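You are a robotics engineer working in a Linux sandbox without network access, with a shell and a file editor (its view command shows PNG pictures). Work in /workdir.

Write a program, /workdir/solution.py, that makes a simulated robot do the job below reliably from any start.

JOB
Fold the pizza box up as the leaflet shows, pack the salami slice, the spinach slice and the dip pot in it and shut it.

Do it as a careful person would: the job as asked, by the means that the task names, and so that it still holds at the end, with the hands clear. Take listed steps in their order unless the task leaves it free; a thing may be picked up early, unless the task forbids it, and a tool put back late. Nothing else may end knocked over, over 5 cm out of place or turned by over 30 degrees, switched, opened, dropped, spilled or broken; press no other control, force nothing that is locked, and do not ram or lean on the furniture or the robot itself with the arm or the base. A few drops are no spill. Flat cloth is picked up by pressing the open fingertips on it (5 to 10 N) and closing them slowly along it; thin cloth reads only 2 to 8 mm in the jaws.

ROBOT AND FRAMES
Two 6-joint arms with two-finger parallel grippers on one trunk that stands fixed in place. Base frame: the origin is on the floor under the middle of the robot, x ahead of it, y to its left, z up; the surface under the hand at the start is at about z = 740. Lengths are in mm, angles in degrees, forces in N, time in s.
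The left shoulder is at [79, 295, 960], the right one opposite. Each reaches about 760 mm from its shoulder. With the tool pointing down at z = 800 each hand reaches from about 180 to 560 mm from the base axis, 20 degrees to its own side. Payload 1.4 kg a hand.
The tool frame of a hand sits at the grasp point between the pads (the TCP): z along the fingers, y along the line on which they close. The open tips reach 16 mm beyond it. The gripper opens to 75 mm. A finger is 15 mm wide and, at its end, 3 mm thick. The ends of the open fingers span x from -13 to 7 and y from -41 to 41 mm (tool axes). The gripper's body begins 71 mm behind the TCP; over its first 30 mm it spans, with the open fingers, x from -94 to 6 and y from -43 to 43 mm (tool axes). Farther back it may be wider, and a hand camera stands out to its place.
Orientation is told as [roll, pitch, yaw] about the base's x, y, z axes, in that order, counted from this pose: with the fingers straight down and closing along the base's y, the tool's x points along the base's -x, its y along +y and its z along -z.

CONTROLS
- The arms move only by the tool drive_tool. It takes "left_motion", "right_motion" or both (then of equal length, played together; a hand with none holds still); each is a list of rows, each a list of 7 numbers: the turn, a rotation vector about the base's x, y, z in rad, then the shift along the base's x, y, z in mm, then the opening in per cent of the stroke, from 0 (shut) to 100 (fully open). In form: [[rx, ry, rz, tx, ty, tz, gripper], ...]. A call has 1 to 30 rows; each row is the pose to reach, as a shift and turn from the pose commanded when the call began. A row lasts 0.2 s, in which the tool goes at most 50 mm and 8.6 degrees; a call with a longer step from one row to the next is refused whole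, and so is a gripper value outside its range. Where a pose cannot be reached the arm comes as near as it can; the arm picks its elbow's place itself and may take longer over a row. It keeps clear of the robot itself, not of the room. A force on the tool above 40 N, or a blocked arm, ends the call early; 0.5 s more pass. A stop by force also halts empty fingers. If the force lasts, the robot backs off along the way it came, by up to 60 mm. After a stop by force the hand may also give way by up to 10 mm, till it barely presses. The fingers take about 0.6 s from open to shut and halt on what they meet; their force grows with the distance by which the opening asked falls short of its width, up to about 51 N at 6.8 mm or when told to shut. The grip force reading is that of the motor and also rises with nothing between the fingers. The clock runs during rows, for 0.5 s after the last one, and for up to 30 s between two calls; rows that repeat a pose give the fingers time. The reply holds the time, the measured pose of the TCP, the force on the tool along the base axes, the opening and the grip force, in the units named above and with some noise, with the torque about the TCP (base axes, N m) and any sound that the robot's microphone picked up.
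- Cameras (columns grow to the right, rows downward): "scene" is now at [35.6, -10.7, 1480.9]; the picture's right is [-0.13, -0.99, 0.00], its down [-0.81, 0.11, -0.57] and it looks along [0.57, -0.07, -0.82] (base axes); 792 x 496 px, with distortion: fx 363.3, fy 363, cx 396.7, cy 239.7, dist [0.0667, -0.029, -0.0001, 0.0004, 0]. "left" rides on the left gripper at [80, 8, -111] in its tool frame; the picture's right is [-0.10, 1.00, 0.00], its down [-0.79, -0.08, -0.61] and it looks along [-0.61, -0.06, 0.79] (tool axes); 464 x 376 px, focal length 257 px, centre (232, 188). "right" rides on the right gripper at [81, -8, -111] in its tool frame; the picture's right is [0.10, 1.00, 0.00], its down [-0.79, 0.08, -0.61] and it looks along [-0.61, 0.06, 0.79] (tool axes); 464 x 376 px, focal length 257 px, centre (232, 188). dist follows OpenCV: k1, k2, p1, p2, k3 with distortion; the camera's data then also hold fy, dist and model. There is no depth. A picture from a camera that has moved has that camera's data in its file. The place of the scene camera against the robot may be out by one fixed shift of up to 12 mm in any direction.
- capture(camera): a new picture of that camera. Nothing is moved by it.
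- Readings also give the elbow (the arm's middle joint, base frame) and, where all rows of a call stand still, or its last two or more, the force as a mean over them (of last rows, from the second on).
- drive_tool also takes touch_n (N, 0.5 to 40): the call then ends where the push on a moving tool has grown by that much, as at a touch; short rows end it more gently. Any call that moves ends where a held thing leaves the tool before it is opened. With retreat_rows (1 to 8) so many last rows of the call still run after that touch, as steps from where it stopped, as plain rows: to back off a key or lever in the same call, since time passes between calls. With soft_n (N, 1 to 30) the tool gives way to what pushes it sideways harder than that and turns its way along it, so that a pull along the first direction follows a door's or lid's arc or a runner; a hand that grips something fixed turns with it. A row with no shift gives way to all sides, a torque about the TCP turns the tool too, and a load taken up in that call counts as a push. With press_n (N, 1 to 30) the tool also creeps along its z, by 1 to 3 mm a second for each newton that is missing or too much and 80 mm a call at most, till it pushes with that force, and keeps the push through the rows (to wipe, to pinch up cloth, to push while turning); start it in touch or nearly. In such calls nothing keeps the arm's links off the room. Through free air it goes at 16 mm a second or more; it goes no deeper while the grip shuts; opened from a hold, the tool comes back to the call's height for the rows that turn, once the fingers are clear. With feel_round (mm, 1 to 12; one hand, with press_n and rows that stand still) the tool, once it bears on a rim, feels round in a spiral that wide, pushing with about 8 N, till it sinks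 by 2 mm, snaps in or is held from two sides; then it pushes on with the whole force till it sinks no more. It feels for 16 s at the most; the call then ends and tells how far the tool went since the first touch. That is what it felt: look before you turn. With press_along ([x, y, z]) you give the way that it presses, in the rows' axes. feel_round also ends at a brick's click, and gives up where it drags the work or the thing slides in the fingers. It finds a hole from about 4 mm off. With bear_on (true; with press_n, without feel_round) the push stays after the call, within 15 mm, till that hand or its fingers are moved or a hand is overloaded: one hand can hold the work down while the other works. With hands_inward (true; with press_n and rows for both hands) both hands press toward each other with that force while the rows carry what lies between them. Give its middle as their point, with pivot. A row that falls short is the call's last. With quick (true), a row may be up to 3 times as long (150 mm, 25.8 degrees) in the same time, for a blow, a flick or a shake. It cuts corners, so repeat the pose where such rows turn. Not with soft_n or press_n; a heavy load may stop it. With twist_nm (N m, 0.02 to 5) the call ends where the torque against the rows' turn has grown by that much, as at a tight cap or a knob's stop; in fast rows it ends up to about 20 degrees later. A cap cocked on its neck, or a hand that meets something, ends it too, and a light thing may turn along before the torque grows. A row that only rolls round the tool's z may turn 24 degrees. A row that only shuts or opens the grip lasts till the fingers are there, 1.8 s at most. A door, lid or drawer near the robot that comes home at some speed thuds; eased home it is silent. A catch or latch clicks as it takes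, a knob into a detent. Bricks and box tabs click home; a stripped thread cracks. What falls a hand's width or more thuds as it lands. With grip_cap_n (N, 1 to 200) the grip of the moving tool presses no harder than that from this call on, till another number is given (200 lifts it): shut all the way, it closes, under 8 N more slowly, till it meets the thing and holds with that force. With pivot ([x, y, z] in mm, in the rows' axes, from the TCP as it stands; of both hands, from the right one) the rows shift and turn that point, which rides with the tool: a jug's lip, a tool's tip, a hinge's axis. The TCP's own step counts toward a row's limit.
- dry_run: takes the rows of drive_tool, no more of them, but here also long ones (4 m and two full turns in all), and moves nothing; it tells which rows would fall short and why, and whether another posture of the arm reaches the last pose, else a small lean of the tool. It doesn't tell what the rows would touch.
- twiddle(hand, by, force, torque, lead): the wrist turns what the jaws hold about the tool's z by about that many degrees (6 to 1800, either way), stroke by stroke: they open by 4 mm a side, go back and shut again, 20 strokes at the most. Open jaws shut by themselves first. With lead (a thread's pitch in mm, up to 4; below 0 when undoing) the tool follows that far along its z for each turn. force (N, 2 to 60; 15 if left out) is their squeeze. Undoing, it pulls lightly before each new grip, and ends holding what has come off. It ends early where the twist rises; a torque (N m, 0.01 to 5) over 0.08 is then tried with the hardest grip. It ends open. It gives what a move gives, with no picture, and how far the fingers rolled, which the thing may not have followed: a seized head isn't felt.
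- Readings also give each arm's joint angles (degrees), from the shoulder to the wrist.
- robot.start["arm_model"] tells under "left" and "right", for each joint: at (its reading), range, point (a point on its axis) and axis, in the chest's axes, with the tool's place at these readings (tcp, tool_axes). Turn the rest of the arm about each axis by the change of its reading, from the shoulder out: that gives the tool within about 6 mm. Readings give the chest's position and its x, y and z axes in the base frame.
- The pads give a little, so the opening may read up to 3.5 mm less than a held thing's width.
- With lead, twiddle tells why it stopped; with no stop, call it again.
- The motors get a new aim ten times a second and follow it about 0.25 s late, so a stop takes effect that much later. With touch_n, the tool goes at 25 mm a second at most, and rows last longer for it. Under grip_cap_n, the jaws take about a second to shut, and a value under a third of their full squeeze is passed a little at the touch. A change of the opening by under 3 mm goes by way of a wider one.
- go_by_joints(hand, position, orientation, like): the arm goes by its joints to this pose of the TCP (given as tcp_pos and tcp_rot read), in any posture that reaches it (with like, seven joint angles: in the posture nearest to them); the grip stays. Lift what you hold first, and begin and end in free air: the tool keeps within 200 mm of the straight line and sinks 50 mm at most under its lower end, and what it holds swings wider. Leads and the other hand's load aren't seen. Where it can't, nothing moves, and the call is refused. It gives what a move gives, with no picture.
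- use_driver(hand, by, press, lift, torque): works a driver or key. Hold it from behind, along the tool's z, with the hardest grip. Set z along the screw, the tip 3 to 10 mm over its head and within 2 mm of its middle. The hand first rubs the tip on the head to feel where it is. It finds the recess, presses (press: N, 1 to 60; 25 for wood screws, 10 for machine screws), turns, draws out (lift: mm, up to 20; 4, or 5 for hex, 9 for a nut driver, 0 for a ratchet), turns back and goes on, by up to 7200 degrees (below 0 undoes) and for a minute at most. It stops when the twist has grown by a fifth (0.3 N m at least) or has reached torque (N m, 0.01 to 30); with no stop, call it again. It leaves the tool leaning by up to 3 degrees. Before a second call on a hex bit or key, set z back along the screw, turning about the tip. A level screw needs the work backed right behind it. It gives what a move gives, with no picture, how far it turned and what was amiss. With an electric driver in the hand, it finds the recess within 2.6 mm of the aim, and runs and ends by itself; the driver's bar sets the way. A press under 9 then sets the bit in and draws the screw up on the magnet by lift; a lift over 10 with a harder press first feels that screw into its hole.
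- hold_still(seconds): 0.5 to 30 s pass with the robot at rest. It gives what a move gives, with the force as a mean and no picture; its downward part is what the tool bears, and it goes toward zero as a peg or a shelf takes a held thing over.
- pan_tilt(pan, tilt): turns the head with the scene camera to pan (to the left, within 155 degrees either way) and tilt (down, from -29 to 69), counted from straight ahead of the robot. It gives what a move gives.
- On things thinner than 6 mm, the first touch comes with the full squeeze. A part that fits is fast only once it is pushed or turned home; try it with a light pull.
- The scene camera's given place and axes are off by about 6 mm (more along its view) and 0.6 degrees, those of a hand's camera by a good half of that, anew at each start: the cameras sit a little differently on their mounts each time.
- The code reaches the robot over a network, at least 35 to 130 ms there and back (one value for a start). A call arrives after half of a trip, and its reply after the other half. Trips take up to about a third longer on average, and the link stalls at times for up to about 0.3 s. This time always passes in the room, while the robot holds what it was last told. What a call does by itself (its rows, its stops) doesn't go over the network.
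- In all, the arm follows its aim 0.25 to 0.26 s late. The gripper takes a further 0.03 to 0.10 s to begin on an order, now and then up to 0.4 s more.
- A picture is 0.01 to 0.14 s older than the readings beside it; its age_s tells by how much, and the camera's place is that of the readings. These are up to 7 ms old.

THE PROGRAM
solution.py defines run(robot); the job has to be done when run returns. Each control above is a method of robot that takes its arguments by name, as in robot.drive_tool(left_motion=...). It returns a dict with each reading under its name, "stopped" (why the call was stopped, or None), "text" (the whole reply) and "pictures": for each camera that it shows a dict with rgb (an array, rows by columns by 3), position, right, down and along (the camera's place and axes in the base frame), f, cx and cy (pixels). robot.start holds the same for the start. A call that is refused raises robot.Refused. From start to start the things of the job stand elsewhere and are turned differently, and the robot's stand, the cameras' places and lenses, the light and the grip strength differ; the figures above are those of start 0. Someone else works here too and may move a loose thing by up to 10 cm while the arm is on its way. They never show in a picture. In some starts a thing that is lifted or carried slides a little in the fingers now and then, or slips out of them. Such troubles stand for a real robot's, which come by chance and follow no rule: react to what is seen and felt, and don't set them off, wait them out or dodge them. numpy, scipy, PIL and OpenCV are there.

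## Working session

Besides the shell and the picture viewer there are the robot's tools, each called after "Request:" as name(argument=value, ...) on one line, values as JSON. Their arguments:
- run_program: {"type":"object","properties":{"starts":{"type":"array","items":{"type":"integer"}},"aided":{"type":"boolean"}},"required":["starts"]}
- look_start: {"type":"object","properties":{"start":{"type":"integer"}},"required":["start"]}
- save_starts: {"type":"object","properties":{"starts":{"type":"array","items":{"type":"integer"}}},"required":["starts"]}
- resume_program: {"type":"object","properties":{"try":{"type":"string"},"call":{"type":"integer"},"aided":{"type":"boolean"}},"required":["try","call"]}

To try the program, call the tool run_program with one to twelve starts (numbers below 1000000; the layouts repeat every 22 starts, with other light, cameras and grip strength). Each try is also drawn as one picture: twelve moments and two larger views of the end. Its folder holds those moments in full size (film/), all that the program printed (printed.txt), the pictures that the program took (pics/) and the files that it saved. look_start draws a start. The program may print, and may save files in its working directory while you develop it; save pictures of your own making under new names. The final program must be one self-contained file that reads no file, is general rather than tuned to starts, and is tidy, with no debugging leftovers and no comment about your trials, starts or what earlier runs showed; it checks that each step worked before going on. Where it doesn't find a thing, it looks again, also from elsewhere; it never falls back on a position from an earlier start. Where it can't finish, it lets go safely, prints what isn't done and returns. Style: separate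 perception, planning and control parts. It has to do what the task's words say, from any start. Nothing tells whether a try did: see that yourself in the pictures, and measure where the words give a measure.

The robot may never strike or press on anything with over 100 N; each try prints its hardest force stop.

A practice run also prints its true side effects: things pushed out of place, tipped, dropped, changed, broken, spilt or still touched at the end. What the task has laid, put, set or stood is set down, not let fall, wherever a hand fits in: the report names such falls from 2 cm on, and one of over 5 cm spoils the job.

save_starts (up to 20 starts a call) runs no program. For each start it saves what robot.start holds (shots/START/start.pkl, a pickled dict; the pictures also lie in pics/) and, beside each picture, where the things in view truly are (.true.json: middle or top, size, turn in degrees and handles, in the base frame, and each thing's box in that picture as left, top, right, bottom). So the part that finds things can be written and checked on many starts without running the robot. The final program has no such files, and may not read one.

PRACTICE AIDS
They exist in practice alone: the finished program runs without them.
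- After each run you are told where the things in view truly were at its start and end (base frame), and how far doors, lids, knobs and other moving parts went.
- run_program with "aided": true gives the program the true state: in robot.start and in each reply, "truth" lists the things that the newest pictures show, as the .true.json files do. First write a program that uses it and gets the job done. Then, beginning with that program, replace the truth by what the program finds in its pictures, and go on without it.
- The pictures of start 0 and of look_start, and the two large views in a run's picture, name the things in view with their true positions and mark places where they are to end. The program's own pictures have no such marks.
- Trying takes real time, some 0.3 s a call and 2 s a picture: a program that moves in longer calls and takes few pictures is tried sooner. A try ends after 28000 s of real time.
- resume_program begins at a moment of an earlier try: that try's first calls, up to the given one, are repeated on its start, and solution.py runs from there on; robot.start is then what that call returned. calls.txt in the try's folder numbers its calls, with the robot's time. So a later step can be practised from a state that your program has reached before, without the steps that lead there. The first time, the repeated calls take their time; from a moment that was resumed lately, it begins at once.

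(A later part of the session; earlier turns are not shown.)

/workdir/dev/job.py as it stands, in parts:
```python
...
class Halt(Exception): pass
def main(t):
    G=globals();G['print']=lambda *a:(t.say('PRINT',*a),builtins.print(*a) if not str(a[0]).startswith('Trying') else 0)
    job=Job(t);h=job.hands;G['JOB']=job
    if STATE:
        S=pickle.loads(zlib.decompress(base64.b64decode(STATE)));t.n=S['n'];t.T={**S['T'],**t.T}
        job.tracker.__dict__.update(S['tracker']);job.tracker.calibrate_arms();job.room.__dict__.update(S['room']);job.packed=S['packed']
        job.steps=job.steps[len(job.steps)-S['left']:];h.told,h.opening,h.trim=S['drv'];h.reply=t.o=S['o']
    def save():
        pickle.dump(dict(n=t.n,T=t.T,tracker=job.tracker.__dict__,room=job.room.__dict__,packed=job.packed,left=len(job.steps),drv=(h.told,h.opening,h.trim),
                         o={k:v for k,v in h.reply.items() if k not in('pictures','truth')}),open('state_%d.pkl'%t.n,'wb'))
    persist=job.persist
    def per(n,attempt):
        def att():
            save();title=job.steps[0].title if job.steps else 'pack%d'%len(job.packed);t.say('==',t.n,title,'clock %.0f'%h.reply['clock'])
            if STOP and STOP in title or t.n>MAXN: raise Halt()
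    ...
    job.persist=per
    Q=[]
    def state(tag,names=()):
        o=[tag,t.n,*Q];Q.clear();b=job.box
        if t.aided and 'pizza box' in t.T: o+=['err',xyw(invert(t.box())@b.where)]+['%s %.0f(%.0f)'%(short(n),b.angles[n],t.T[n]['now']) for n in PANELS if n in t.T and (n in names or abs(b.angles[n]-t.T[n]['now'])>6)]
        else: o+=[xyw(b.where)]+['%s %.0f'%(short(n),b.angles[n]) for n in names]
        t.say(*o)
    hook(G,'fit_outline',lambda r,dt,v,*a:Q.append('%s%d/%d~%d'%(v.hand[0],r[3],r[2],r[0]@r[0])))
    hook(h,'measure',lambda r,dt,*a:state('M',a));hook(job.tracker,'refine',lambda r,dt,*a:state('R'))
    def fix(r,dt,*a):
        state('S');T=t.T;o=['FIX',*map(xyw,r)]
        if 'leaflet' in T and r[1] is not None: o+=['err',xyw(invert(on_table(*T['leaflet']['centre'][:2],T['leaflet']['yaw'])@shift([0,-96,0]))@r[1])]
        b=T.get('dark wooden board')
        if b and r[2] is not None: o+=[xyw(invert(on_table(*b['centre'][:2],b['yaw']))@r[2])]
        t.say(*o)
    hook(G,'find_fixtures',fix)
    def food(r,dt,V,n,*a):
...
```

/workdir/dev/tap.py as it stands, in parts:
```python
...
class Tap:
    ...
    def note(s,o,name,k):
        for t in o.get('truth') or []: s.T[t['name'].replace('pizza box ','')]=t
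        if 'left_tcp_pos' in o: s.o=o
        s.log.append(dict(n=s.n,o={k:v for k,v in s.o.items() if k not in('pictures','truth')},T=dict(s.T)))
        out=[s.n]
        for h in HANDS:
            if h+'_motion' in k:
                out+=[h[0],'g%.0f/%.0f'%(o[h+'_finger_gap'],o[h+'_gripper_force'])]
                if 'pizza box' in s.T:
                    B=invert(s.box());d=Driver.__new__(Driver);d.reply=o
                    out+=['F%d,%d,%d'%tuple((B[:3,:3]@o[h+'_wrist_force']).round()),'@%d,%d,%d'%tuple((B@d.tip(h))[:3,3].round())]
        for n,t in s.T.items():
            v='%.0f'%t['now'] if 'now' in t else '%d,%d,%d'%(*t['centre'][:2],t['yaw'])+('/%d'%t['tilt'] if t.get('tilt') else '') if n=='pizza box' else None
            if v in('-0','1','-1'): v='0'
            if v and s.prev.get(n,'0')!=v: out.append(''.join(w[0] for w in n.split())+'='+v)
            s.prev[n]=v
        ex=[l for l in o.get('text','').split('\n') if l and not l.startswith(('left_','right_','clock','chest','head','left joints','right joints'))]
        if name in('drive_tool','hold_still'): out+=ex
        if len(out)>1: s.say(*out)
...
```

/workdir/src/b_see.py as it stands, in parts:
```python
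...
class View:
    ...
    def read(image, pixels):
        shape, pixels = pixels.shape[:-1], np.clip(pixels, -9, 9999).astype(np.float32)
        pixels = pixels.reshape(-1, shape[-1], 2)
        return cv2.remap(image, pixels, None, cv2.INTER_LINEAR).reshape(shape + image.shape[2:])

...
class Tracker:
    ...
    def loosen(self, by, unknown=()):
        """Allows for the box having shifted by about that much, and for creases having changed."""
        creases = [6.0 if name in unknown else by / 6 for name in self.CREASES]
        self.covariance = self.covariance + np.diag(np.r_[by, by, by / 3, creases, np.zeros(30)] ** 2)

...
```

Request:
run_program(starts=[2], aided=true)

```text
start 2: the program crashed; ended at 67 s after 24 calls; force stops 0; side effects: none; picture: runs/068_start2/film.png
truly, at the start (base frame, mm): pizza box middle [393.0, 113.0, 741.0], turned 47.0 degrees; salami slice middle [577.0, -106.0, 760.0], turned -117.0 degrees; pizza box inside top [391.0, 114.0, 743.0], turned 47.0 degrees; spinach slice middle [655.0, -151.0, 760.0], turned -123.0 degrees; dip pot middle [734.0, -191.0, 762.0], turned -110.0 degrees; pizza box left front ear middle [402.0, -56.0, 741.0], turned to -0.0 degrees (shut 90.0, open 0.0); pizza box left back ear middle [225.0, 111.0, 741.0], turned to 0.0 degrees (shut 90.0, open 0.0); pizza box left side middle [313.0, 28.0, 741.0], turned to 0.0 degrees (shut 90.0, open 0.0); pizza box back wall middle [304.0, 196.0, 741.0], turned to -0.0 degrees (shut 90.0, open 0.0); pizza box left lid wing middle [144.0, 200.0, 741.0], turned to 0.0 degrees (shut 90.0, open 0.0); pizza box inner wall middle [521.0, -8.0, 741.0], turned to 0.0 degrees (shut 90.0, open 0.0); pizza box wall top middle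 [501.0, 10.0, 741.0], turned to -0.0 degrees (shut 90.0, open 0.0); pizza box front wall middle [481.0, 30.0, 741.0], turned to -0.0 degrees (shut 90.0, open 0.0); pizza box lid middle [220.0, 275.0, 741.0], turned to 0.0 degrees (shut 90.0, open 0.0); pizza box right back ear middle [384.0, 280.0, 741.0], turned to 0.0 degrees (shut 90.0, open 0.0); pizza box right side middle [472.0, 197.0, 741.0], turned to 0.0 degrees (shut 90.0, open 0.0)
truly, at the end (base frame, mm): pizza box middle [393.0, 113.0, 741.0], turned 47.0 degrees; salami slice middle [577.0, -106.0, 760.0], turned -117.0 degrees; pizza box inside top [391.0, 114.0, 743.0], turned 47.0 degrees; spinach slice middle [655.0, -151.0, 760.0], turned -123.0 degrees; dip pot middle [734.0, -191.0, 762.0], turned -110.0 degrees; dark wooden board middle [652.0, -149.0, 745.0], turned -120.0 degrees; pizza box inner wall middle [521.0, -8.0, 741.0], turned to 0.0 degrees (shut 90.0, open 0.0); pizza box wall top middle [501.0, 10.0, 741.0], turned to -0.0 degrees (shut 90.0, open 0.0); pizza box left front ear middle [402.0, -56.0, 741.0], turned to -0.0 degrees (shut 90.0, open 0.0); pizza box front wall middle [481.0, 30.0, 741.0], turned to -0.0 degrees (shut 90.0, open 0.0); pizza box right lid wing middle [290.0, 355.0, 741.0], turned to 0.0 degrees (shut 90.0, open 0.0); pizza box lid middle [220.0, 275.0, 741.0], turned to 0.0 degrees (shut 90.0, open 0.0); pizza box right back ear middle [384.0, 280.0, 741.0], turned to 0.0 degrees (shut 90.0, open 0.0); pizza box back wall middle [304.0, 196.0, 741.0], turned to -0.0 degrees (shut 90.0, open 0.0); pizza box right front ear middle [561.0, 113.0, 741.0], turned to -0.0 degrees (shut 90.0, open 0.0); pizza box lid flap middle [138.0, 351.0, 741.0],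 turned to 0.0 degrees (shut 90.0, open 0.0)
truly, parts that move: pizza box left front ear turns from 90 (shut) to 0 (open) degrees: -0 at the start, -0 to -0 on the way, -0 at the end; pizza box left back ear turns from 90 (shut) to 0 (open) degrees: 0 at the start, 0 to 0 on the way, 0 at the end; pizza box left side turns from 90 (shut) to 0 (open) degrees: 0 at the start, 0 to 0 on the way, 0 at the end; pizza box back wall turns from 90 (shut) to 0 (open) degrees: -0 at the start, -0 to -0 on the way, -0 at the end; pizza box left lid wing turns from 90 (shut) to 0 (open) degrees: 0 at the start, 0 to 0 on the way, 0 at the end; pizza box inner wall turns from 90 (shut) to 0 (open) degrees: 0 at the start, 0 to 0 on the way, 0 at the end; pizza box wall top turns from 90 (shut) to 0 (open) degrees: -0 at the start, -0 to -0 on the way, -0 at the end; pizza box front wall turns from 90 (shut) to 0 (open) degrees: -0 at the start, -0 to -0 on the way, -0 at the end
Traceback (most recent call last):
  File "solution.py", line 1907, in run
    try: main(t)
         ~~~~^^^
  File "solution.py", line 1967, in main
    save()
    ~~~~^^
  File "solution.py", line 1931, in save
    pickle.dump(dict(n=t.n,T=t.T,tracker=job.tracker.__dict__,room=job.room.__dict__,packed=job.packed,left=len(job.steps),drv=(h.told,h.opening,h.trim),
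    ~~~~~~~~~~~^^^^^^^^^^^^^^^^^^^^^^^^^^^^^^^^^^^^^^^^^^^^^^^^^^^^^^^^^^^^^^^^^^^^^^^^^^^^^^^^^^^^^^^^^^^^^^^^^^^^^^^^^^^^^^^^^^^^^^^^^^^^^^^^^^^^^^^^^^
AttributeError: Can't get local object 'hook.<locals>.g'
```

```bash
cd /workdir; dev/lg | grep -E "=|^[a-zA-Z/ ]|heard|reach" | cut -c1-200
```

```text
/workdir/runs/068_start2
0 pb=393,113,47
S 18 l228/231~1 l435/439~0 l278/289~2 l110/110~0 r305/318~1 r237/245~2 r292/307~4 r231/237~2 err 0,1,-0.2
FIX 210,-6,-45.2 544,270,-40.4 645,-146,60.8 err -1,3,-0.4 1,-8,-179.2
F 18 sal 8 569,-108,-27.2 err 6,6,179.8
F 18 spi 8 661,-146,134.4 err -2,-7,-12.6
F 18 dip 8 734,-191,60.8 err 0,0,-99.2
F 20 sal 1 572,-103,-28.0 err 6,-0,179.0
F 22 spi 1 643,-160,148.0 err 5,14,1.0
F 24 dip 1 734,-187,60.8 err 1,-4,-99.2
Traceback (most recent call last):
  File "solution.py", line 1964, in main
    try: job.run()
         ~~~~~~~^^
  File "solution.py", line 1619, in run
    self.fold(self.steps[0])
    ~~~~~~~~~^^^^^^^^^^^^^^^
  File "solution.py", line 1756, in fold
    self.persist(step.attempts, attempt)
    ~~~~~~~~~~~~^^^^^^^^^^^^^^^^^^^^^^^^
  File "solution.py", line 1940, in per
    return persist(n,att)
  File "solution.py", line 1639, in persist
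    if attempt():
       ~~~~~~~^^
  File "solution.py", line 1936, in att
    save();title=job.steps[0].title if job.steps else 'pack%d'%len(job.packed);t.say('==',t.n,title,'clock %.0f'%h.reply['clock'])
    ~~~~^^
  File "solution.py", line 1931, in save
    pickle.dump(dict(n=t.n,T=t.T,tracker=job.tracker.__dict__,room=job.room.__dict__,packed=job.packed,left=len(job.steps),drv=(h.told,h.opening,h.trim),
    ~~~~~~~~~~~^^^^^^^^^^^^^^^^^^^^^^^^^^^^^^^^^^^^^^^^^^^^^^^^^^^^^^^^^^^^^^^^^^^^^^^^^^^^^^^^^^^^^^^^^^^^^^^^^^^^^^^^^^^^^^^^^^^^^^^^^^^^^^^^^^^^^^^^^^
AttributeError: Can't get local object 'hook.<locals>.g'
```

```bash
cd /workdir/dev; sed -i "s/hook(job.tracker,'refine'/hook(Tracker,'refine'/" job.py; ./mk stop="left front ear" max=200
```

```text
(no output)
```

Request:
run_program(starts=[2], aided=true)

```text
start 2: the program ran to its end; ended at 452 s after 206 calls; force stops 1, the hardest at 40 N; side effects: none; picture: runs/069_start2/film.png
truly, at the start (base frame, mm): pizza box middle [393.0, 113.0, 741.0], turned 47.0 degrees; salami slice middle [577.0, -106.0, 760.0], turned -117.0 degrees; pizza box inside top [391.0, 114.0, 743.0], turned 47.0 degrees; spinach slice middle [655.0, -151.0, 760.0], turned -123.0 degrees; dip pot middle [734.0, -191.0, 762.0], turned -110.0 degrees; pizza box left front ear middle [402.0, -56.0, 741.0], turned to -0.0 degrees (shut 90.0, open 0.0); pizza box left back ear middle [225.0, 111.0, 741.0], turned to 0.0 degrees (shut 90.0, open 0.0); pizza box left side middle [313.0, 28.0, 741.0], turned to 0.0 degrees (shut 90.0, open 0.0); pizza box back wall middle [304.0, 196.0, 741.0], turned to -0.0 degrees (shut 90.0, open 0.0); pizza box left lid wing middle [144.0, 200.0, 741.0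], turned to 0.0 degrees (shut 90.0, open 0.0); pizza box inner wall middle [521.0, -8.0, 741.0], turned to 0.0 degrees (shut 90.0, open 0.0); pizza box wall top middle [501.0, 10.0, 741.0], turned to -0.0 degrees (shut 90.0, open 0.0); pizza box front wall middle [481.0, 30.0, 741.0], turned to -0.0 degrees (shut 90.0, open 0.0); pizza box lid middle [220.0, 275.0, 741.0], turned to 0.0 degrees (shut 90.0, open 0.0); pizza box right back ear middle [384.0, 280.0, 741.0], turned to 0.0 degrees (shut 90.0, open 0.0); pizza box right side middle [472.0, 197.0, 741.0], turned to 0.0 degrees (shut 90.0, open 0.0)
truly, at the end (base frame, mm): pizza box middle [394.0, 109.0, 741.0], turned 47.0 degrees; salami slice middle [577.0, -106.0, 760.0], turned -117.0 degrees; pizza box inside top [392.0, 110.0, 743.0], turned 47.0 degrees; spinach slice middle [655.0, -151.0, 760.0], turned -123.0 degrees; dip pot middle [734.0, -191.0, 762.0], turned -110.0 degrees; pizza box left side middle [330.0, 41.0, 766.0], turned to 86.4 degrees (shut 90.0, open 0.0); pizza box left back ear middle [239.0, 121.0, 766.0], turned to -9.1 degrees (shut 90.0, open 0.0); pizza box left front ear middle [415.0, -46.0, 766.0], turned to -8.8 degrees (shut 90.0, open 0.0); pizza box back wall middle [306.0, 192.0, 742.0], turned to 0.0 degrees (shut 90.0, open 0.0); pizza box front wall middle [482.0, 25.0, 742.0], turned to 0.6 degrees (shut 90.0, open 0.0); pizza box right side middle [466.0, 185.0, 762.0], turned to 54.3 degrees (shut 90.0, open 0.0); pizza box wall top middle [502.0, 6.0, 742.0], turned to -0.1 degrees (shut 90.0, open 0.0); pizza box inner wall middle [522.0, -13.0, 742.0], turned to -0.1 degrees (shut 90.0, open 0.0); pizza box right back ear middle [379.0, 268.0, 761.0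], turned to 0.3 degrees (shut 90.0, open 0.0); pizza box right front ear middle [555.0, 101.0, 761.0], turned to 0.2 degrees (shut 90.0, open 0.0); pizza box left lid wing middle [146.0, 197.0, 742.0], turned to 0.1 degrees (shut 90.0, open 0.0)
truly, parts that move: pizza box left front ear turns from 90 (shut) to 0 (open) degrees: -0 at the start, -24.6 to 0.2 on the way, -8.8 at the end; pizza box left back ear turns from 90 (shut) to 0 (open) degrees: 0 at the start, -25.1 to 0.3 on the way, -9.1 at the end; pizza box left side turns from 90 (shut) to 0 (open) degrees: 0 at the start, 0 to 146.7 on the way, 86.4 at the end; pizza box back wall turns from 90 (shut) to 0 (open) degrees: -0 at the start, -0 to 0.1 on the way, 0 at the end; pizza box left lid wing turns from 90 (shut) to 0 (open) degrees: 0 at the start, 0 to 0.1 on the way, 0.1 at the end; pizza box inner wall turns from 90 (shut) to 0 (open) degrees: 0 at the start, -0.1 to 0 on the way, -0.1 at the end; pizza box wall top turns from 90 (shut) to 0 (open) degrees: -0 at the start, -0.1 to -0 on the way, -0.1 at the end; pizza box front wall turns from 90 (shut) to 0 (open) degrees: -0 at the start, -0 to 0.7 on the way, 0.6 at the end
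```

```bash
cd /workdir; dev/lg | grep -E "=|^[a-zA-Z/ ]|heard|reach" | cut -c1-200 | tail -n +10
```

```text
F 25 spi 2 None
F 28 spi 3 659,-142,146.4 err 2,-10,-0.6
F 30 dip 1 733,-188,60.8 err 2,-2,-99.2
== 30 fold the left side clock 88
A left 17.5 cost 0.0 0s
R 33 l93/94~2 err -0,-1,-0.3
37 l g53/8 F0,0,16 @-114,1,2 pb=391,110,47
39 l g52/14 F-4,-1,18 @-111,1,3 ls=3
40 l g46/20 F-3,3,16 @-114,1,5 pb=393,112,47 ls=7
41 l g9/0 F0,0,12 @-95,-1,6 pb=391,109,46 ls=0
M 47 l141/144~1 r333/338~4 err 0,1,0.4 ls 1(0)
== 47 fold the left side clock 121
A left 17.5 cost 0.0 0s
R 50 l95/96~1 err 0,-0,0.3
55 l g53/10 F-1,-1,18 @-116,-1,2 pb=390,107,46
57 l g52/15 F-3,1,17 @-112,-1,3 ls=3
58 l g46/20 F-2,-3,19 @-114,-2,5 pb=391,108,46 ls=7
59 l g45/19 F0,-2,16 @-107,-3,18 pb=391,109,46 ls=42
60 l g75/0 F0,1,-1 @-112,-2,83 pb=391,108,46 ls=14
M 65 l171/174~0 r291/295~1 err 1,1,0.5 ls 14(14)
== 65 fold the left side clock 156
A left 17.6 cost 0.0 0s
R 68 l144/144~0 err 0,0,0.4
73 l g52/9 F1,2,18 @-115,0,2 pb=390,106,46
74 l g50/13 F-3,-3,17 @-112,-1,2 ls=15
75 l g49/14 F-3,-1,18 @-112,-1,3 ls=18
76 l g45/18 F-4,-1,18 @-113,-2,4 pb=390,107,46 ls=22
77 l g43/20 F0,2,16 @-106,-2,17 ls=57
78 l g75/0 F1,1,-1 @-112,-1,82 pb=390,106,46 ls=24
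M 83 l137/140~0 r283/295~1 err 1,2,0.6 ls 24(24)
== 83 fold the left side clock 191
A left 17.6 cost 0.0 0s
R 86 l86/87~1 err -0,1,0.3
93 l g48/8 F1,-1,16 @-113,-2,2 pb=387,104,46
94 l g42/13 F-3,4,17 @-112,-1,2 pb=388,104,46 ls=27
95 l g42/15 F-4,-3,16 @-111,-2,3 ls=29
96 l g41/17 F-2,-1,17 @-111,-2,5 ls=33
97 l g31/18 F0,-2,16 @-102,-2,21 ls=77
98 l g75/0 F1,-2,0 @-114,3,86 pb=391,107,47 ls=35
M 103 l138/141~0 r284/295~0 err 0,1,-0.2 ls 35(35)
== 103 fold the left side clock 229
A left 17.6 cost 0.0 0s
R 106 l86/87~0 err -1,1,-0.4
110 l g36/0 F-2,3,23 @-76,1,12 pb=390,106,47 ls=107
111 l g12/6 F-3,0,20 @-72,1,6 lfe=-3 lbe=-3 ls=136
112 lfe=-4 lbe=-4
113 l g75/0 F1,5,-1 @-109,1,83 lfe=0 lbe=0 ls=77
M 118 l153/154~0 r333/445~1 err 1,2,-0.2 ls 76(77)
== 118 fold the left side clock 265
A left 17.6 cost 0.0 0s
R 121 l80/81~0 err 0,2,-0.5
126 l g42/0 F1,-2,22 @-66,3,9 pb=390,105,47 ls=109
127 l g14/6 F0,-2,23 @-61,3,10 lfe=-18 lbe=-18 ls=145
128 lfe=-25 lbe=-25 ls=147
129 l g75/0 F-1,1,-2 @-109,5,82 lfe=-9 lbe=-9 ls=87
M 134 l138/153~0 r319/482~0 err 1,3,-0.3 ls 86(87) lfe -1(-9) lbe -0(-9)
== 134 fold the right side clock 307
A left 17.6 cost 0.0 0s
R 137 l88/90~0 err 0,2,-0.5 lfe -1(-9) lbe -0(-9)
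143 l g54/8 F-2,1,15 @115,0,1 pb=391,107,47
145 l g54/15 F3,0,18 @111,-2,2 rs=2
146 l g46/13 F1,0,14 @114,0,5 pb=390,105,46 rs=7
147 l g45/25 F1,1,18 @108,0,17 rs=41
148 l g75/0 F0,2,-1 @113,4,85 rs=15
M 153 l157/166~0 r282/313~11 err 0,3,0.5 rs 13(15) lbe -0(-9)
== 153 fold the right side clock 344
A left 17.5 cost 0.0 0s
R 156 l73/75~0 err -0,3,0.4 lbe -0(-9)
163 l g54/8 F0,-1,17 @113,3,1 pb=392,107,47
164 l g51/10 F3,-1,16 @110,2,1 rs=16
165 l g44/0 F1,-1,1 @117,4,6 pb=389,105,46 rs=18 stops so far: 1, the hardest at 40 N stopped in row 1 (left hand): the force on the tool passed its limit at 40 N (the readings are from after the stop
PRINT Trying to fold the right side: a move ended early: stopped in row 1 (left hand): the force on the tool passed its limit at 40 N (the readings are from after the stop); the commanded pose is now 
M 171 l100/101~0 r301/307~6 err 0,2,0.4 rs 16(18) lbe -0(-9)
== 171 fold the right side clock 378
A left 17.5 cost 0.0 0s
R 174 l94/94~0 err -0,2,0.3 lbe -0(-9)
178 l g53/7 F-2,1,19 @113,3,1 pb=391,107,46 stops so far: 1, the hardest at 40 N
179 l g51/15 F2,1,20 @110,2,1 rs=19 stops so far: 1, the hardest at 40 N
180 l g45/14 F5,-3,18 @113,2,3 pb=391,106,46 rs=22 stops so far: 1, the hardest at 40 N
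181 l g44/18 F3,-1,19 @112,3,4 rs=26 stops so far: 1, the hardest at 40 N
182 l g42/21 F1,-2,18 @106,3,17 rs=62 stops so far: 1, the hardest at 40 N
183 l g75/0 F1,1,-2 @109,6,81 pb=391,107,46 rs=27 stops so far: 1, the hardest at 40 N
M 188 l106/115~0 r299/312~1 err -1,2,0.5 rs 24(27) lbe -0(-9)
== 188 fold the right side clock 415
A left 17.5 cost 0.0 0s
R 191 l95/96~0 err -1,1,0.4 lbe -0(-9)
196 l g50/8 F-1,1,18 @111,2,1 pb=393,108,46 stops so far: 1, the hardest at 40 N
197 l g45/6 F0,1,18 @109,0,2 pb=392,108,46 ls=86 rs=31 stops so far: 1, the hardest at 40 N
198 l g39/15 F1,4,17 @110,0,3 pb=392,107,46 rs=35 stops so far: 1, the hardest at 40 N
199 l g39/17 F4,-2,18 @109,0,4 rs=39 stops so far: 1, the hardest at 40 N
200 l g16/2 F-3,2,17 @96,2,8 pb=393,108,46 rs=109 stops so far: 1, the hardest at 40 N
201 l g75/0 F0,1,-2 @109,4,81 pb=394,109,47 rs=54 stops so far: 1, the hardest at 40 N
M 206 l96/113~0 r322/333~2 err -1,1,-0.4 rs 53(54) lbe -1(-9)
== 206 fold the right side clock 452
```

```bash
cd /workdir/dev; sed -i 's/creases = \[6.0 if name in unknown else by \/ 6 for name in self.CREASES\]/creases = [6.0 if name in unknown or PANELS[name].parent in unknown else by \/ 6 for name in self.CREASES]/' ../src/b_see.py
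sed -i "s/'left joints','right joints'))/'left joints','right joints','stops so far'))/" tap.py
cat > lq <<'EOF'
#!/bin/bash
/workdir/dev/lg "$@" | grep -E "=|^[a-zA-Z/ ]|heard|reach|stop" | cut -c1-170
EOF
chmod +x lq; cat > lg <<'EOF'
#!/usr/bin/env python3
import sys,glob
a=sys.argv[1:]
R=sorted(glob.glob('/workdir/runs/*'))[-1] if not a else glob.glob(f'/workdir/runs/{int(a[0]):03d}_start{a[1] if a[1:] else "*"}')[0]
print(R);print(open(R+'/log.txt').read())
EOF
./mk from=69_2/206 stop="lid flap" max=420; cd ..; python3 - <<'EOF'
import glob
from PIL import Image
import numpy as np
f=sorted(glob.glob('runs/069_start2/pics/*.png'));print(f[:20])
g=[x for x in f if 'scene' not in x][10:16]
im=[np.array(Image.open(x).convert('RGB')) for x in g]
Image.fromarray(np.vstack([np.hstack(im[:3]),np.hstack(im[3:6])])).save('/tmp/a.png')
EOF
```

```text
['runs/069_start2/pics/000_left.png', 'runs/069_start2/pics/000_right.png', 'runs/069_start2/pics/000_scene.png', 'runs/069_start2/pics/003_left.png', 'runs/069_start2/pics/006_left.png', 'runs/069_start2/pics/009_left.png', 'runs/069_start2/pics/011_left.png', 'runs/069_start2/pics/015_right.png', 'runs/069_start2/pics/018_right.png', 'runs/069_start2/pics/020_right.png', 'runs/069_start2/pics/023_right.png', 'runs/069_start2/pics/026_right.png', 'runs/069_start2/pics/028_right.png', 'runs/069_start2/pics/033_left.png', 'runs/069_start2/pics/037_right.png', 'runs/069_start2/pics/040_right.png', 'runs/069_start2/pics/044_left.png', 'runs/069_start2/pics/058_left.png', 'runs/069_start2/pics/062_right.png', 'runs/069_start2/pics/066_left.png']
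```

Request:
resume_program(try="069_start2", call=206, aided=true)

```text
start 2: the program ran to its end; ended at 605 s after 55 calls; force stops 1, the hardest at 40 N; side effects: none; picture: runs/070_start2/film.png
truly, at the start (base frame, mm): pizza box middle [393.0, 113.0, 741.0], turned 47.0 degrees; salami slice middle [577.0, -106.0, 760.0], turned -117.0 degrees; pizza box inside top [391.0, 114.0, 743.0], turned 47.0 degrees; spinach slice middle [655.0, -151.0, 760.0], turned -123.0 degrees; dip pot middle [734.0, -191.0, 762.0], turned -110.0 degrees; pizza box left front ear middle [402.0, -56.0, 741.0], turned to -0.0 degrees (shut 90.0, open 0.0); pizza box left back ear middle [225.0, 111.0, 741.0], turned to 0.0 degrees (shut 90.0, open 0.0); pizza box left side middle [313.0, 28.0, 741.0], turned to 0.0 degrees (shut 90.0, open 0.0); pizza box back wall middle [304.0, 196.0, 741.0], turned to -0.0 degrees (shut 90.0, open 0.0); pizza box left lid wing middle [144.0, 200.0, 741.0], turned to 0.0 degrees (shut 90.0, open 0.0); pizza box inner wall middle [521.0, -8.0, 741.0], turned to 0.0 degrees (shut 90.0, open 0.0); pizza box wall top middle [501.0, 10.0, 741.0], turned to -0.0 degrees (shut 90.0, open 0.0); pizza box front wall middle [481.0, 30.0, 741.0], turned to -0.0 degrees (shut 90.0, open 0.0); pizza box lid middle [220.0, 275.0, 741.0], turned to 0.0 degrees (shut 90.0, open 0.0); pizza box right back ear middle [384.0, 280.0, 741.0], turned to 0.0 degrees (shut 90.0, open 0.0); pizza box right side middle [472.0, 197.0, 741.0], turned to 0.0 degrees (shut 90.0, open 0.0)
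truly, at the end (base frame, mm): pizza box middle [394.0, 109.0, 741.0], turned 47.0 degrees; salami slice middle [577.0, -106.0, 760.0], turned -117.0 degrees; pizza box inside top [392.0, 110.0, 743.0], turned 47.0 degrees; spinach slice middle [655.0, -151.0, 760.0], turned -123.0 degrees; dip pot middle [734.0, -191.0, 762.0], turned -110.0 degrees; pizza box right back ear middle [379.0, 268.0, 761.0], turned to 0.3 degrees (shut 90.0, open 0.0); pizza box right lid wing middle [292.0, 351.0, 742.0], turned to 0.1 degrees (shut 90.0, open 0.0); pizza box lid middle [221.0, 272.0, 742.0], turned to -0.0 degrees (shut 90.0, open 0.0); pizza box back wall middle [306.0, 192.0, 742.0], turned to 0.0 degrees (shut 90.0, open 0.0); pizza box left back ear middle [239.0, 121.0, 766.0], turned to -9.1 degrees (shut 90.0, open 0.0); pizza box lid flap middle [140.0, 348.0, 741.0], turned to 0.0 degrees (shut 90.0, open 0.0); pizza box right side middle [466.0, 185.0, 762.0], turned to 54.3 degrees (shut 90.0, open 0.0); pizza box left lid wing middle [146.0, 197.0, 742.0], turned to 0.1 degrees (shut 90.0, open 0.0); pizza box leaflet middle [605.0, 340.0, 873.0], turned -40.0 degrees; pizza box left side middle [330.0, 41.0, 766.0], turned to 86.4 degrees (shut 90.0, open 0.0); pizza box left front ear middle [415.0, -46.0, 766.0], turned to -8.8 degrees (shut 90.0, open 0.0)
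truly, parts that move: pizza box left front ear turns from 90 (shut) to 0 (open) degrees: -0 at the start, -24.6 to 0.2 on the way, -8.8 at the end; pizza box left back ear turns from 90 (shut) to 0 (open) degrees: 0 at the start, -25.1 to 0.3 on the way, -9.1 at the end; pizza box left side turns from 90 (shut) to 0 (open) degrees: 0 at the start, 0 to 146.7 on the way, 86.4 at the end; pizza box back wall turns from 90 (shut) to 0 (open) degrees: -0 at the start, -0 to 0.1 on the way, 0 at the end; pizza box left lid wing turns from 90 (shut) to 0 (open) degrees: 0 at the start, 0 to 0.1 on the way, 0.1 at the end; pizza box inner wall turns from 90 (shut) to 0 (open) degrees: 0 at the start, -0.1 to 0 on the way, -0.1 at the end; pizza box wall top turns from 90 (shut) to 0 (open) degrees: -0 at the start, -0.1 to -0 on the way, -0.1 at the end; pizza box front wall turns from 90 (shut) to 0 (open) degrees: -0 at the start, -0 to 0.7 on the way, 0.6 at the end
Not done: find the things on the table, and what comes after it (the box, the leaflet or the board was not found).
```

```bash
cd /workdir; dev/lq
```

```text
/workdir/runs/070_start2
0 pb=394,109,47 ls=86 lbe=-9 lfe=-9 rs=54
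PRINT Not done: find the things on the table, and what comes after it (the box, the leaflet or the board was not found).
```

View /tmp/a.png

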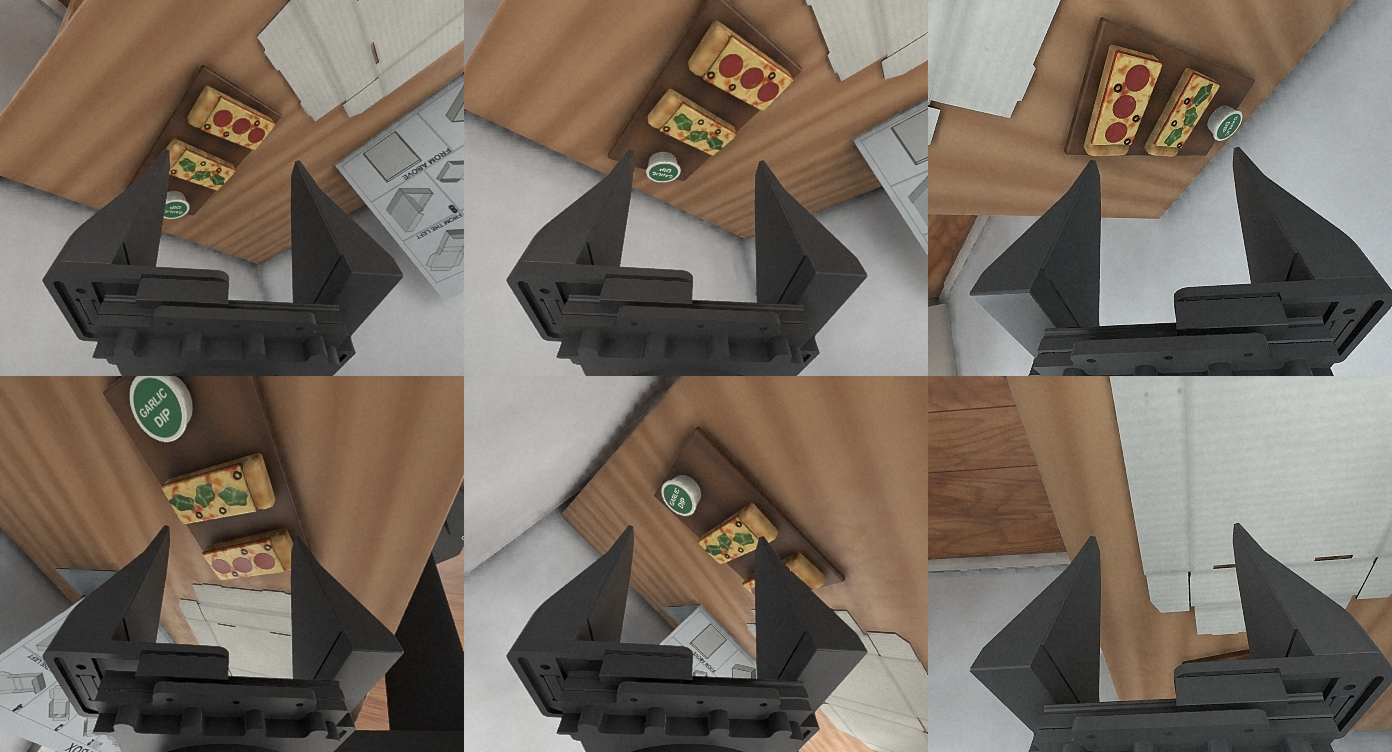

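```bash
cd /workdir/dev; sed -i "s/h.reply=t.o=S\['o'\]/h.reply=t.o=S['o'];job.survey=lambda:0/" job.py; ./mk from=69_2/206 stop="lid flap" max=420
```

```text
(no output)
```

Request:
resume_program(try="069_start2", call=206, aided=true)

```text
start 2: the program ran to its end; ended at 998 s after 217 calls; force stops 1, the hardest at 40 N; side effects: none; picture: runs/071_start2/film.png
truly, at the start (base frame, mm): pizza box middle [393.0, 113.0, 741.0], turned 47.0 degrees; salami slice middle [577.0, -106.0, 760.0], turned -117.0 degrees; pizza box inside top [391.0, 114.0, 743.0], turned 47.0 degrees; spinach slice middle [655.0, -151.0, 760.0], turned -123.0 degrees; dip pot middle [734.0, -191.0, 762.0], turned -110.0 degrees; pizza box left front ear middle [402.0, -56.0, 741.0], turned to -0.0 degrees (shut 90.0, open 0.0); pizza box left back ear middle [225.0, 111.0, 741.0], turned to 0.0 degrees (shut 90.0, open 0.0); pizza box left side middle [313.0, 28.0, 741.0], turned to 0.0 degrees (shut 90.0, open 0.0); pizza box back wall middle [304.0, 196.0, 741.0], turned to -0.0 degrees (shut 90.0, open 0.0); pizza box left lid wing middle [144.0, 200.0, 741.0], turned to 0.0 degrees (shut 90.0, open 0.0); pizza box inner wall middle [521.0, -8.0, 741.0], turned to 0.0 degrees (shut 90.0, open 0.0); pizza box wall top middle [501.0, 10.0, 741.0], turned to -0.0 degrees (shut 90.0, open 0.0); pizza box front wall middle [481.0, 30.0, 741.0], turned to -0.0 degrees (shut 90.0, open 0.0); pizza box lid middle [220.0, 275.0, 741.0], turned to 0.0 degrees (shut 90.0, open 0.0); pizza box right back ear middle [384.0, 280.0, 741.0], turned to 0.0 degrees (shut 90.0, open 0.0); pizza box right side middle [472.0, 197.0, 741.0], turned to 0.0 degrees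 (shut 90.0, open 0.0)
truly, at the end (base frame, mm): pizza box middle [354.0, 95.0, 741.0], turned 46.0 degrees; salami slice middle [577.0, -106.0, 760.0], turned -117.0 degrees; pizza box inside top [352.0, 97.0, 743.0], turned 46.0 degrees; spinach slice middle [655.0, -151.0, 760.0], turned -123.0 degrees; dip pot middle [734.0, -191.0, 762.0], turned -110.0 degrees; pizza box left front ear middle [378.0, -17.0, 767.0], turned to 85.1 degrees (shut 90.0, open 0.0); pizza box inner wall middle [429.0, 22.0, 795.0], turned to 76.4 degrees (shut 90.0, open 0.0); pizza box wall top middle [445.0, 7.0, 783.0], turned to 30.9 degrees (shut 90.0, open 0.0); pizza box left side middle [289.0, 29.0, 766.0], turned to 87.2 degrees (shut 90.0, open 0.0); pizza box front wall middle [434.0, 18.0, 761.0], turned to 51.7 degrees (shut 90.0, open 0.0); pizza box right front ear middle [470.0, 77.0, 771.0], turned to 83.6 degrees (shut 90.0, open 0.0); pizza box left back ear middle [200.0, 109.0, 766.0], turned to -9.1 degrees (shut 90.0, open 0.0); pizza box right side middle [420.0, 164.0, 766.0], turned to 80.0 degrees (shut 90.0, open 0.0); pizza box right back ear middle [333.0, 248.0, 766.0], turned to 0.1 degrees (shut 90.0, open 0.0); pizza box right lid wing middle [254.0, 339.0, 742.0], turned to 0.1 degrees (shut 90.0, open 0.0); pizza box back wall middle [266.0, 179.0, 742.0], turned to 0.1 degrees (shut 90.0, open 0.0)
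truly, parts that move: pizza box left front ear turns from 90 (shut) to 0 (open) degrees: -0 at the start, -8.8 to 143.7 on the way, 85.1 at the end; pizza box left back ear turns from 90 (shut) to 0 (open) degrees: 0 at the start, -9.1 to 0 on the way, -9.1 at the end; pizza box left side turns from 90 (shut) to 0 (open) degrees: 0 at the start, 0 to 88.6 on the way, 87.2 at the end; pizza box back wall turns from 90 (shut) to 0 (open) degrees: -0 at the start, -1.8 to 0.2 on the way, 0.1 at the end; pizza box left lid wing turns from 90 (shut) to 0 (open) degrees: 0 at the start, 0 to 0.2 on the way, 0.2 at the end; pizza box inner wall turns from 90 (shut) to 0 (open) degrees: 0 at the start, -0.1 to 127.8 on the way, 76.4 at the end; pizza box wall top turns from 90 (shut) to 0 (open) degrees: -0 at the start, -0.9 to 60.4 on the way, 30.9 at the end; pizza box front wall turns from 90 (shut) to 0 (open) degrees: -0 at the start, -0.4 to 90.6 on the way, 51.7 at the end
```

```bash
cd /workdir; dev/lq
```

```text
/workdir/runs/071_start2
0 pb=394,109,47 ls=86 lbe=-9 lfe=-9 rs=54
== 206 fold the right side clock 452
A left 17.6 cost 0.0 0s
R 209 l78/78~0 err -1,1,-0.5 lbe -1(-9)
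213 l g70/0 F1,-1,0 @84,0,5 pb=393,109,47 stopped in row 8 (left hand): the force on the tool passed its limit at 40 N (the readings are from after the stop); the command
PRINT Trying to fold the right side: a move ended early: stopped in row 8 (left hand): the force on the tool passed its limit at 40 N (the readings are from after the sto
M 219 l186/186~0 r327/342~1 err 1,2,-0.1 rs 53(54) lbe -1(-9)
== 219 fold the right side clock 478
A left 17.6 cost 0.0 0s
R 222 l83/84~0 err 0,2,-0.4 lbe -1(-9)
228 l g39/2 F1,-1,22 @67,-1,9 pb=394,110,47 rs=108
229 l g18/7 F2,0,21 @62,-1,9 rbe=-11 rs=142 rfe=-11
230 rbe=-14 rfe=-13
231 l g75/0 F-3,5,-1 @112,3,87 pb=393,109,47 rbe=0 rs=80 rfe=0
M 236 l128/129~0 r268/277~2 err 1,2,-0.4 rs 80(80) lbe -1(-9)
== 236 fold the inner wall clock 517
A right 4.3 cost 6.4 0s
R 238 r95/95~2 err 2,-1,-0.4 lbe -1(-9)
245 r g49/9 F3,-1,15 @0,-175,0 pb=394,108,47
247 r g49/9 F2,-3,16 @1,-170,1 iw=2
248 r g49/8 F0,-3,18 @1,-169,2 iw=5 wt=2
249 r g48/11 F-4,0,16 @1,-162,15 iw=32 wt=12
250 r g75/0 F-2,1,-1 @3,-174,89 pb=394,107,46 iw=10 wt=0
M 255 r243/249~0 l159/160~3 err 2,-1,0.3 iw 9(10) lbe -2(-9)
== 255 fold the inner wall clock 550
ST 11.1 350,140,50.0
SL left [-45. -45.   3.] 9 350,140,50.0
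R 257 l212/215~0 err 2,-0,0.4 lbe -2(-9)
264 l g60/0 F0,0,-1 @-44,-27,70 pb=369,126,46 rs=79
M 268 l147/154~5 l206/208~2 err 1,2,0.6
A right 17.1 cost 6.4 8s
R 271 r108/108~0 err 0,2,0.6
277 r g52/10 F2,0,16 @1,-173,-1 pb=370,125,46
279 r g52/9 F2,-3,17 @2,-168,1 iw=12
280 r g51/8 F0,-2,18 @1,-167,2 iw=15 wt=2
281 r g43/11 F5,1,16 @2,-166,15 pb=369,126,46 iw=45 wt=4
282 r g75/0 F10,-2,0 @3,-174,82 iw=17 wt=0
M 287 r220/226~0 l166/166~1 err 1,-0,0.4 iw 14(17)
== 287 fold the left front ear clock 616
A right 13.7 cost 0.0 1s
R 289 l119/121~0 err 1,-1,0.3
R 292 r127/128~1 err 1,0,0.6
296 r g2/51 F0,-1,0 @-97,-123,30 pb=368,126,46 lfe=-8 ls=84
297 l g0/39 F-1,2,15 @4,41,3 r g2/51 F-2,2,1 @-75,-71,32 lfe=144
299 l g0/40 F-1,2,16 @4,41,3 r g32/0 F-2,1,-1 @-65,-98,77 lfe=85
M 306 l169/169~2 r299/331~1 err -0,-0,0.3 lfe 85(85)
== 306 fold the right front ear clock 669
A left 9.4 cost 10.2 0s
R 308 r112/116~0 err 0,1,0.5
R 311 l111/111~0 err 1,0,0.5
318 l g2/51 F1,-1,0 @97,-123,32 rs=85
319 l g2/51 F3,-6,0 @67,-100,36 r g0/40 F2,0,11 @-52,-42,2 pb=369,126,46 rs=84 rfe=74
321 l g32/0 F-4,7,-1 @76,-116,79 r g0/39 F2,0,12 @-52,-42,2 rs=80 rfe=42
M 328 r187/190~0 l154/154~3 err 0,1,0.5 rfe 42(42)
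== 328 fold the right front ear clock 726
A left 5.7 cost 0.0 0s
R 331 r109/144~0 err 0,2,0.3
R 334 l87/91~1 err -0,2,0.2
340 l g12/0 F-3,6,1 @75,-126,34 r g0/38 F-1,-1,11 @-52,48,2 rfe=39
341 l g2/51 F1,-1,0 @67,-124,34 pb=369,127,47 rs=81 rfe=42
342 l g2/51 F2,-3,1 @71,-58,34 r g0/38 F0,-1,11 @-51,48,2 pb=373,125,44 rs=82 rfe=141
343 pb=374,125,44
344 l g32/0 F0,1,-1 @60,-94,80 r g0/38 F-1,-1,10 @-52,49,2 rs=80 rfe=84
M 351 r207/245~0 l154/154~0 err 1,1,0.2 rfe 84(84)
== 351 roll the front wall clock 786
A right 11.0 cost 4.0 2s
R 353 l94/100~1 err -1,1,0.4
R 356 r121/133~0 err 0,1,0.5
360 l g0/39 F0,3,18 @3,39,3 r g0/36 F7,-3,-1 @-35,-81,89 lfe=89 iw=33 wt=8 fw=84 rs=79 rfe=88
361 l g0/39 F1,1,20 @3,40,3 r g20/46 F-8,-1,15 @-39,-86,40 lfe=90 iw=116 wt=18 fw=90 rs=84 rfe=90
362 l g0/39 F2,0,20 @3,40,3 r g17/34 F-3,0,13 @-39,-87,41 ls=85 iw=119 wt=22 rs=85
363 l g0/39 F1,3,20 @3,39,3 r g13/26 F-4,-2,16 @-35,-86,40 ls=86 iw=126 wt=25 rs=86
364 l g0/39 F0,0,-1 @3,40,67 ls=87 iw=127 wt=26 rs=87
365 l g0/39 F-2,0,2 @209,-49,195 wt=28
366 l g0/39 F-1,0,0 @78,-95,94 iw=128
367 l g0/40 F-1,0,2 @75,-92,60 pb=374,126,44 ls=88 wt=29
368 l g0/40 F1,-3,1 @74,-89,60 rs=88
369 l g0/39 F-1,1,1 @72,-89,61 wt=30
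374 l g0/39 F-2,2,5 @74,-91,57 wt=31
376 l g0/40 F0,0,8 @74,-90,56 iw=127 wt=32
377 wt=33
378 l g0/39 F1,-3,14 @75,-89,55 iw=126 wt=36
379 iw=125 wt=40
380 l g0/39 F0,3,18 @74,-88,54 iw=124 wt=43
381 pb=374,126,44/1 ls=89 iw=123 wt=56 fw=91
382 l g0/39 F1,0,0 @68,-90,59 pb=375,130,43 ls=88 iw=119 wt=60 fw=90 stopped in row 3 (right hand): the held thing left the tool; the commanded pose is now the measured o
PRINT Trying to roll the front wall: a move ended early: stopped in row 3 (right hand): the held thing left the tool; the commanded pose is now the measured one.
384 r g41/3 F5,-1,-1 @-38,-77,89 pb=355,95,45/10 lfe=89 bw=-2 iw=99 wt=39 fw=86 rfe=89
385 l g0/39 F0,0,1 @107,184,324 iw=100
386 r g75/0 F2,-1,0 @-39,-112,125 pb=353,96,46 lfe=85 ls=87 bw=0 iw=76 wt=31 fw=52 rs=80 rfe=84
M 397 r71/177~0 l83/161~3 r60/168~0 l59/159~2 r39/175~0 l80/164~4 l125/277~0 r63/170~0 l58/159~2 l126/247~0 l78/240~1 l19/91~0 r41/132~5 l81/161~2 l126/269~1 r165/342~2 l
== 397 roll the front wall clock 920
A right 11.5 cost 4.0 3s
R 400 l104/120~1 err -0,-0,0.3
401 l g0/36 F1,1,27 @3,69,3 pb=354,96,46
402 r g0/39 F-3,1,2 @-39,-215,72 pb=354,95,46
R 403 r23/111~1 err -0,1,0.3
PRINT Trying to roll the front wall: the box is not where it was.
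M 410 l235/246~1 l152/167~6 err 1,2,0.1 fw 54(52) wt 32(31) iw 73(76)
== 410 roll the front wall clock 962
A right 11.4 cost 4.0 2s
R 412 l96/113~0 err -0,1,0.3
R 415 r19/99~0 err -0,1,0.3
PRINT Trying to roll the front wall: the box is not where it was.
M 423 l168/178~0 r321/409~0 err 1,2,0.3 fw 52(52) wt 32(31) iw 74(76)
== 423 roll the front wall clock 998
```

```bash
cd /workdir; dev/lg 46 | cut -c1-150 | tail -42; grep -n "class Roll" -A62 dev/c_plan_old.txt | grep -v '^\d*-$' | cut -c1-170 | head -70; grep -n "def front" -A28 dev/x*.py | cut -d- -f3- | cut -c1-200 | head -40
```

```text
/workdir/runs/046_start2
0 pb=304,126,47 lfe=90 fw=90 iw=120 wt=57 rfe=90 rbe=-5 ls=88 rs=88
3 l g0/38 F0,0,-2 @131,109,323 pb=303,127,47 wt=58
press 13 [ 72. -91.  54.] [[0.0, 1.0, -0.0], [0.96, -0.0, -0.28], [-0.28, 0.0, -0.96]]
5 l g0/38 F-3,8,0 @73,-92,96
7 l g0/39 F0,2,0 @73,-92,55 pb=302,127,47
8 l g0/39 F-2,5,7 @75,-93,53
9 iw=119 wt=59
10 l g0/39 F-1,2,13 @75,-93,52 wt=60
11 iw=118
12 l g0/39 F0,1,16 @75,-92,51 iw=113 wt=66
13 iw=111 wt=69
14 l g0/39 F0,2,21 @75,-91,50 iw=100 wt=80 ls=89 rs=89 heard: click, click
16 l g0/38 F-1,2,24 @75,-91,49
18 l g0/39 F1,-1,28 @75,-91,48 iw=96 wt=84
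19 iw=94 wt=87
21 l g0/38 F0,-1,-2 @72,-90,91
22 l g0/38 F2,-1,3 @131,110,327
23 r g40/0 F-1,-1,1 @-37,-91,16 fw=89 wt=85

dev/x4.py:1:def front(tilt,facing,slide=0):
    f=Flap('front wall',facing,tilt,slide)
    def K(s,z,lean,gap,fs,fz,finger=-1,shut=False):
        return Key(f.origin-s*f.out+z*UP,turn(f.axis,lean)@f.upright,gap,-fs*f.out+fz*UP,finger*f.outer,shut)
    d=lambda a:np.array([-cosd(a),sind(a)])
    def P(a1,a2,a3,r,off): return 49*d(a1)+7*d(a1+a2)+r*d(a1+a2+a3)-off*d(a1+a2+a3+90)
    W={}
    W['reach']=[K(-122,70,-24,0,0,0),K(-120,8,-24,0,0,0),K(-116,0,-24,0,0,-1),K(-102,0,-24,0,2,0)]
    W['up']=[]
    for a in np.linspace(0,78,14):
        le=np.interp(a,[30,78],[-24,-15]);F=np.interp(a,[0,40,78],[5,3.5,3]),np.interp(a,[0,15,70],[0,1.5,0])
        W['up'].append(K(*(P(a,min(a,6),16+min(a,14),47,0)-11*d(90+le)-7*d(180+le)),le,0,*F))
    W['over']=[]
    for p in np.linspace(38,140,14):
        a1=84;a2=np.interp(p,[38,74,180],[7,16,90]);tip=P(a1,a2,p-a2,37,np.interp(p,[35,90],[4,1.5]));l=tip-P(a1,a2,0,0,0)
        F=np.linalg.solve([[tip[1],-tip[0]],[l[1],-l[0]]],[.28,np.interp(p-a2,[16,46,140],[0,.24,.42])])
        W['over'].append(K(*tip,np.interp(p,[35,100],[-15,0]),max(0,tip[0]+np.interp(p,[35,100],[-25,24])),*F))
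    a=W['over'][-1];s,z=tip
    W['close']=[K(s+(8.5-s)*t,z+(17-z)*min(1,1.5*t),0,a.gap+(10-a.gap)*t,F[0]*(1-t),-6) for t in np.linspace(0,1,9)[1:]]
    W['pinch']=[K(3.5,25,0,10,0,-6,0,True)]*2
    W['loose']=[K(3.5,28,0,16,3,0,0)]*3+[K(3.5,z,0,16,3,-10,0) for z in(25,20,15,12)]
    W['snug']=[K(3.5,12,0,10,3,-6,0)]*5
    W['leave']=[K(3.5,12,0,9,0,0,0)]+[K(3.5,14,0,40,0,0,0)]*3+[K(3.5,80,0,40,0,0,0)]
    return W
def press(e,h,forces):
    a=ARMS[h];B=e.t.box();F=25
    C=[(Key(np.array([u,-91,54.]),pointing(hd,ti,ro),0,-F*UP),ti*.2) for u in(45,60,72) for hd in range(0,360,30) for ti in(0,8,16,24) for ro in range(-180,180,15)]
    C=[(k,c+8*abs(k.axes[0,0])) for k,c in C]
    q=a.joints(B@np.array([k.tip() for k,_ in C]));T=a.forward(q);aim=a.aim(q,np.tile(-F*UP,(len(q),1)),T[:,:3,3])grep: warning: stray \ before d
```

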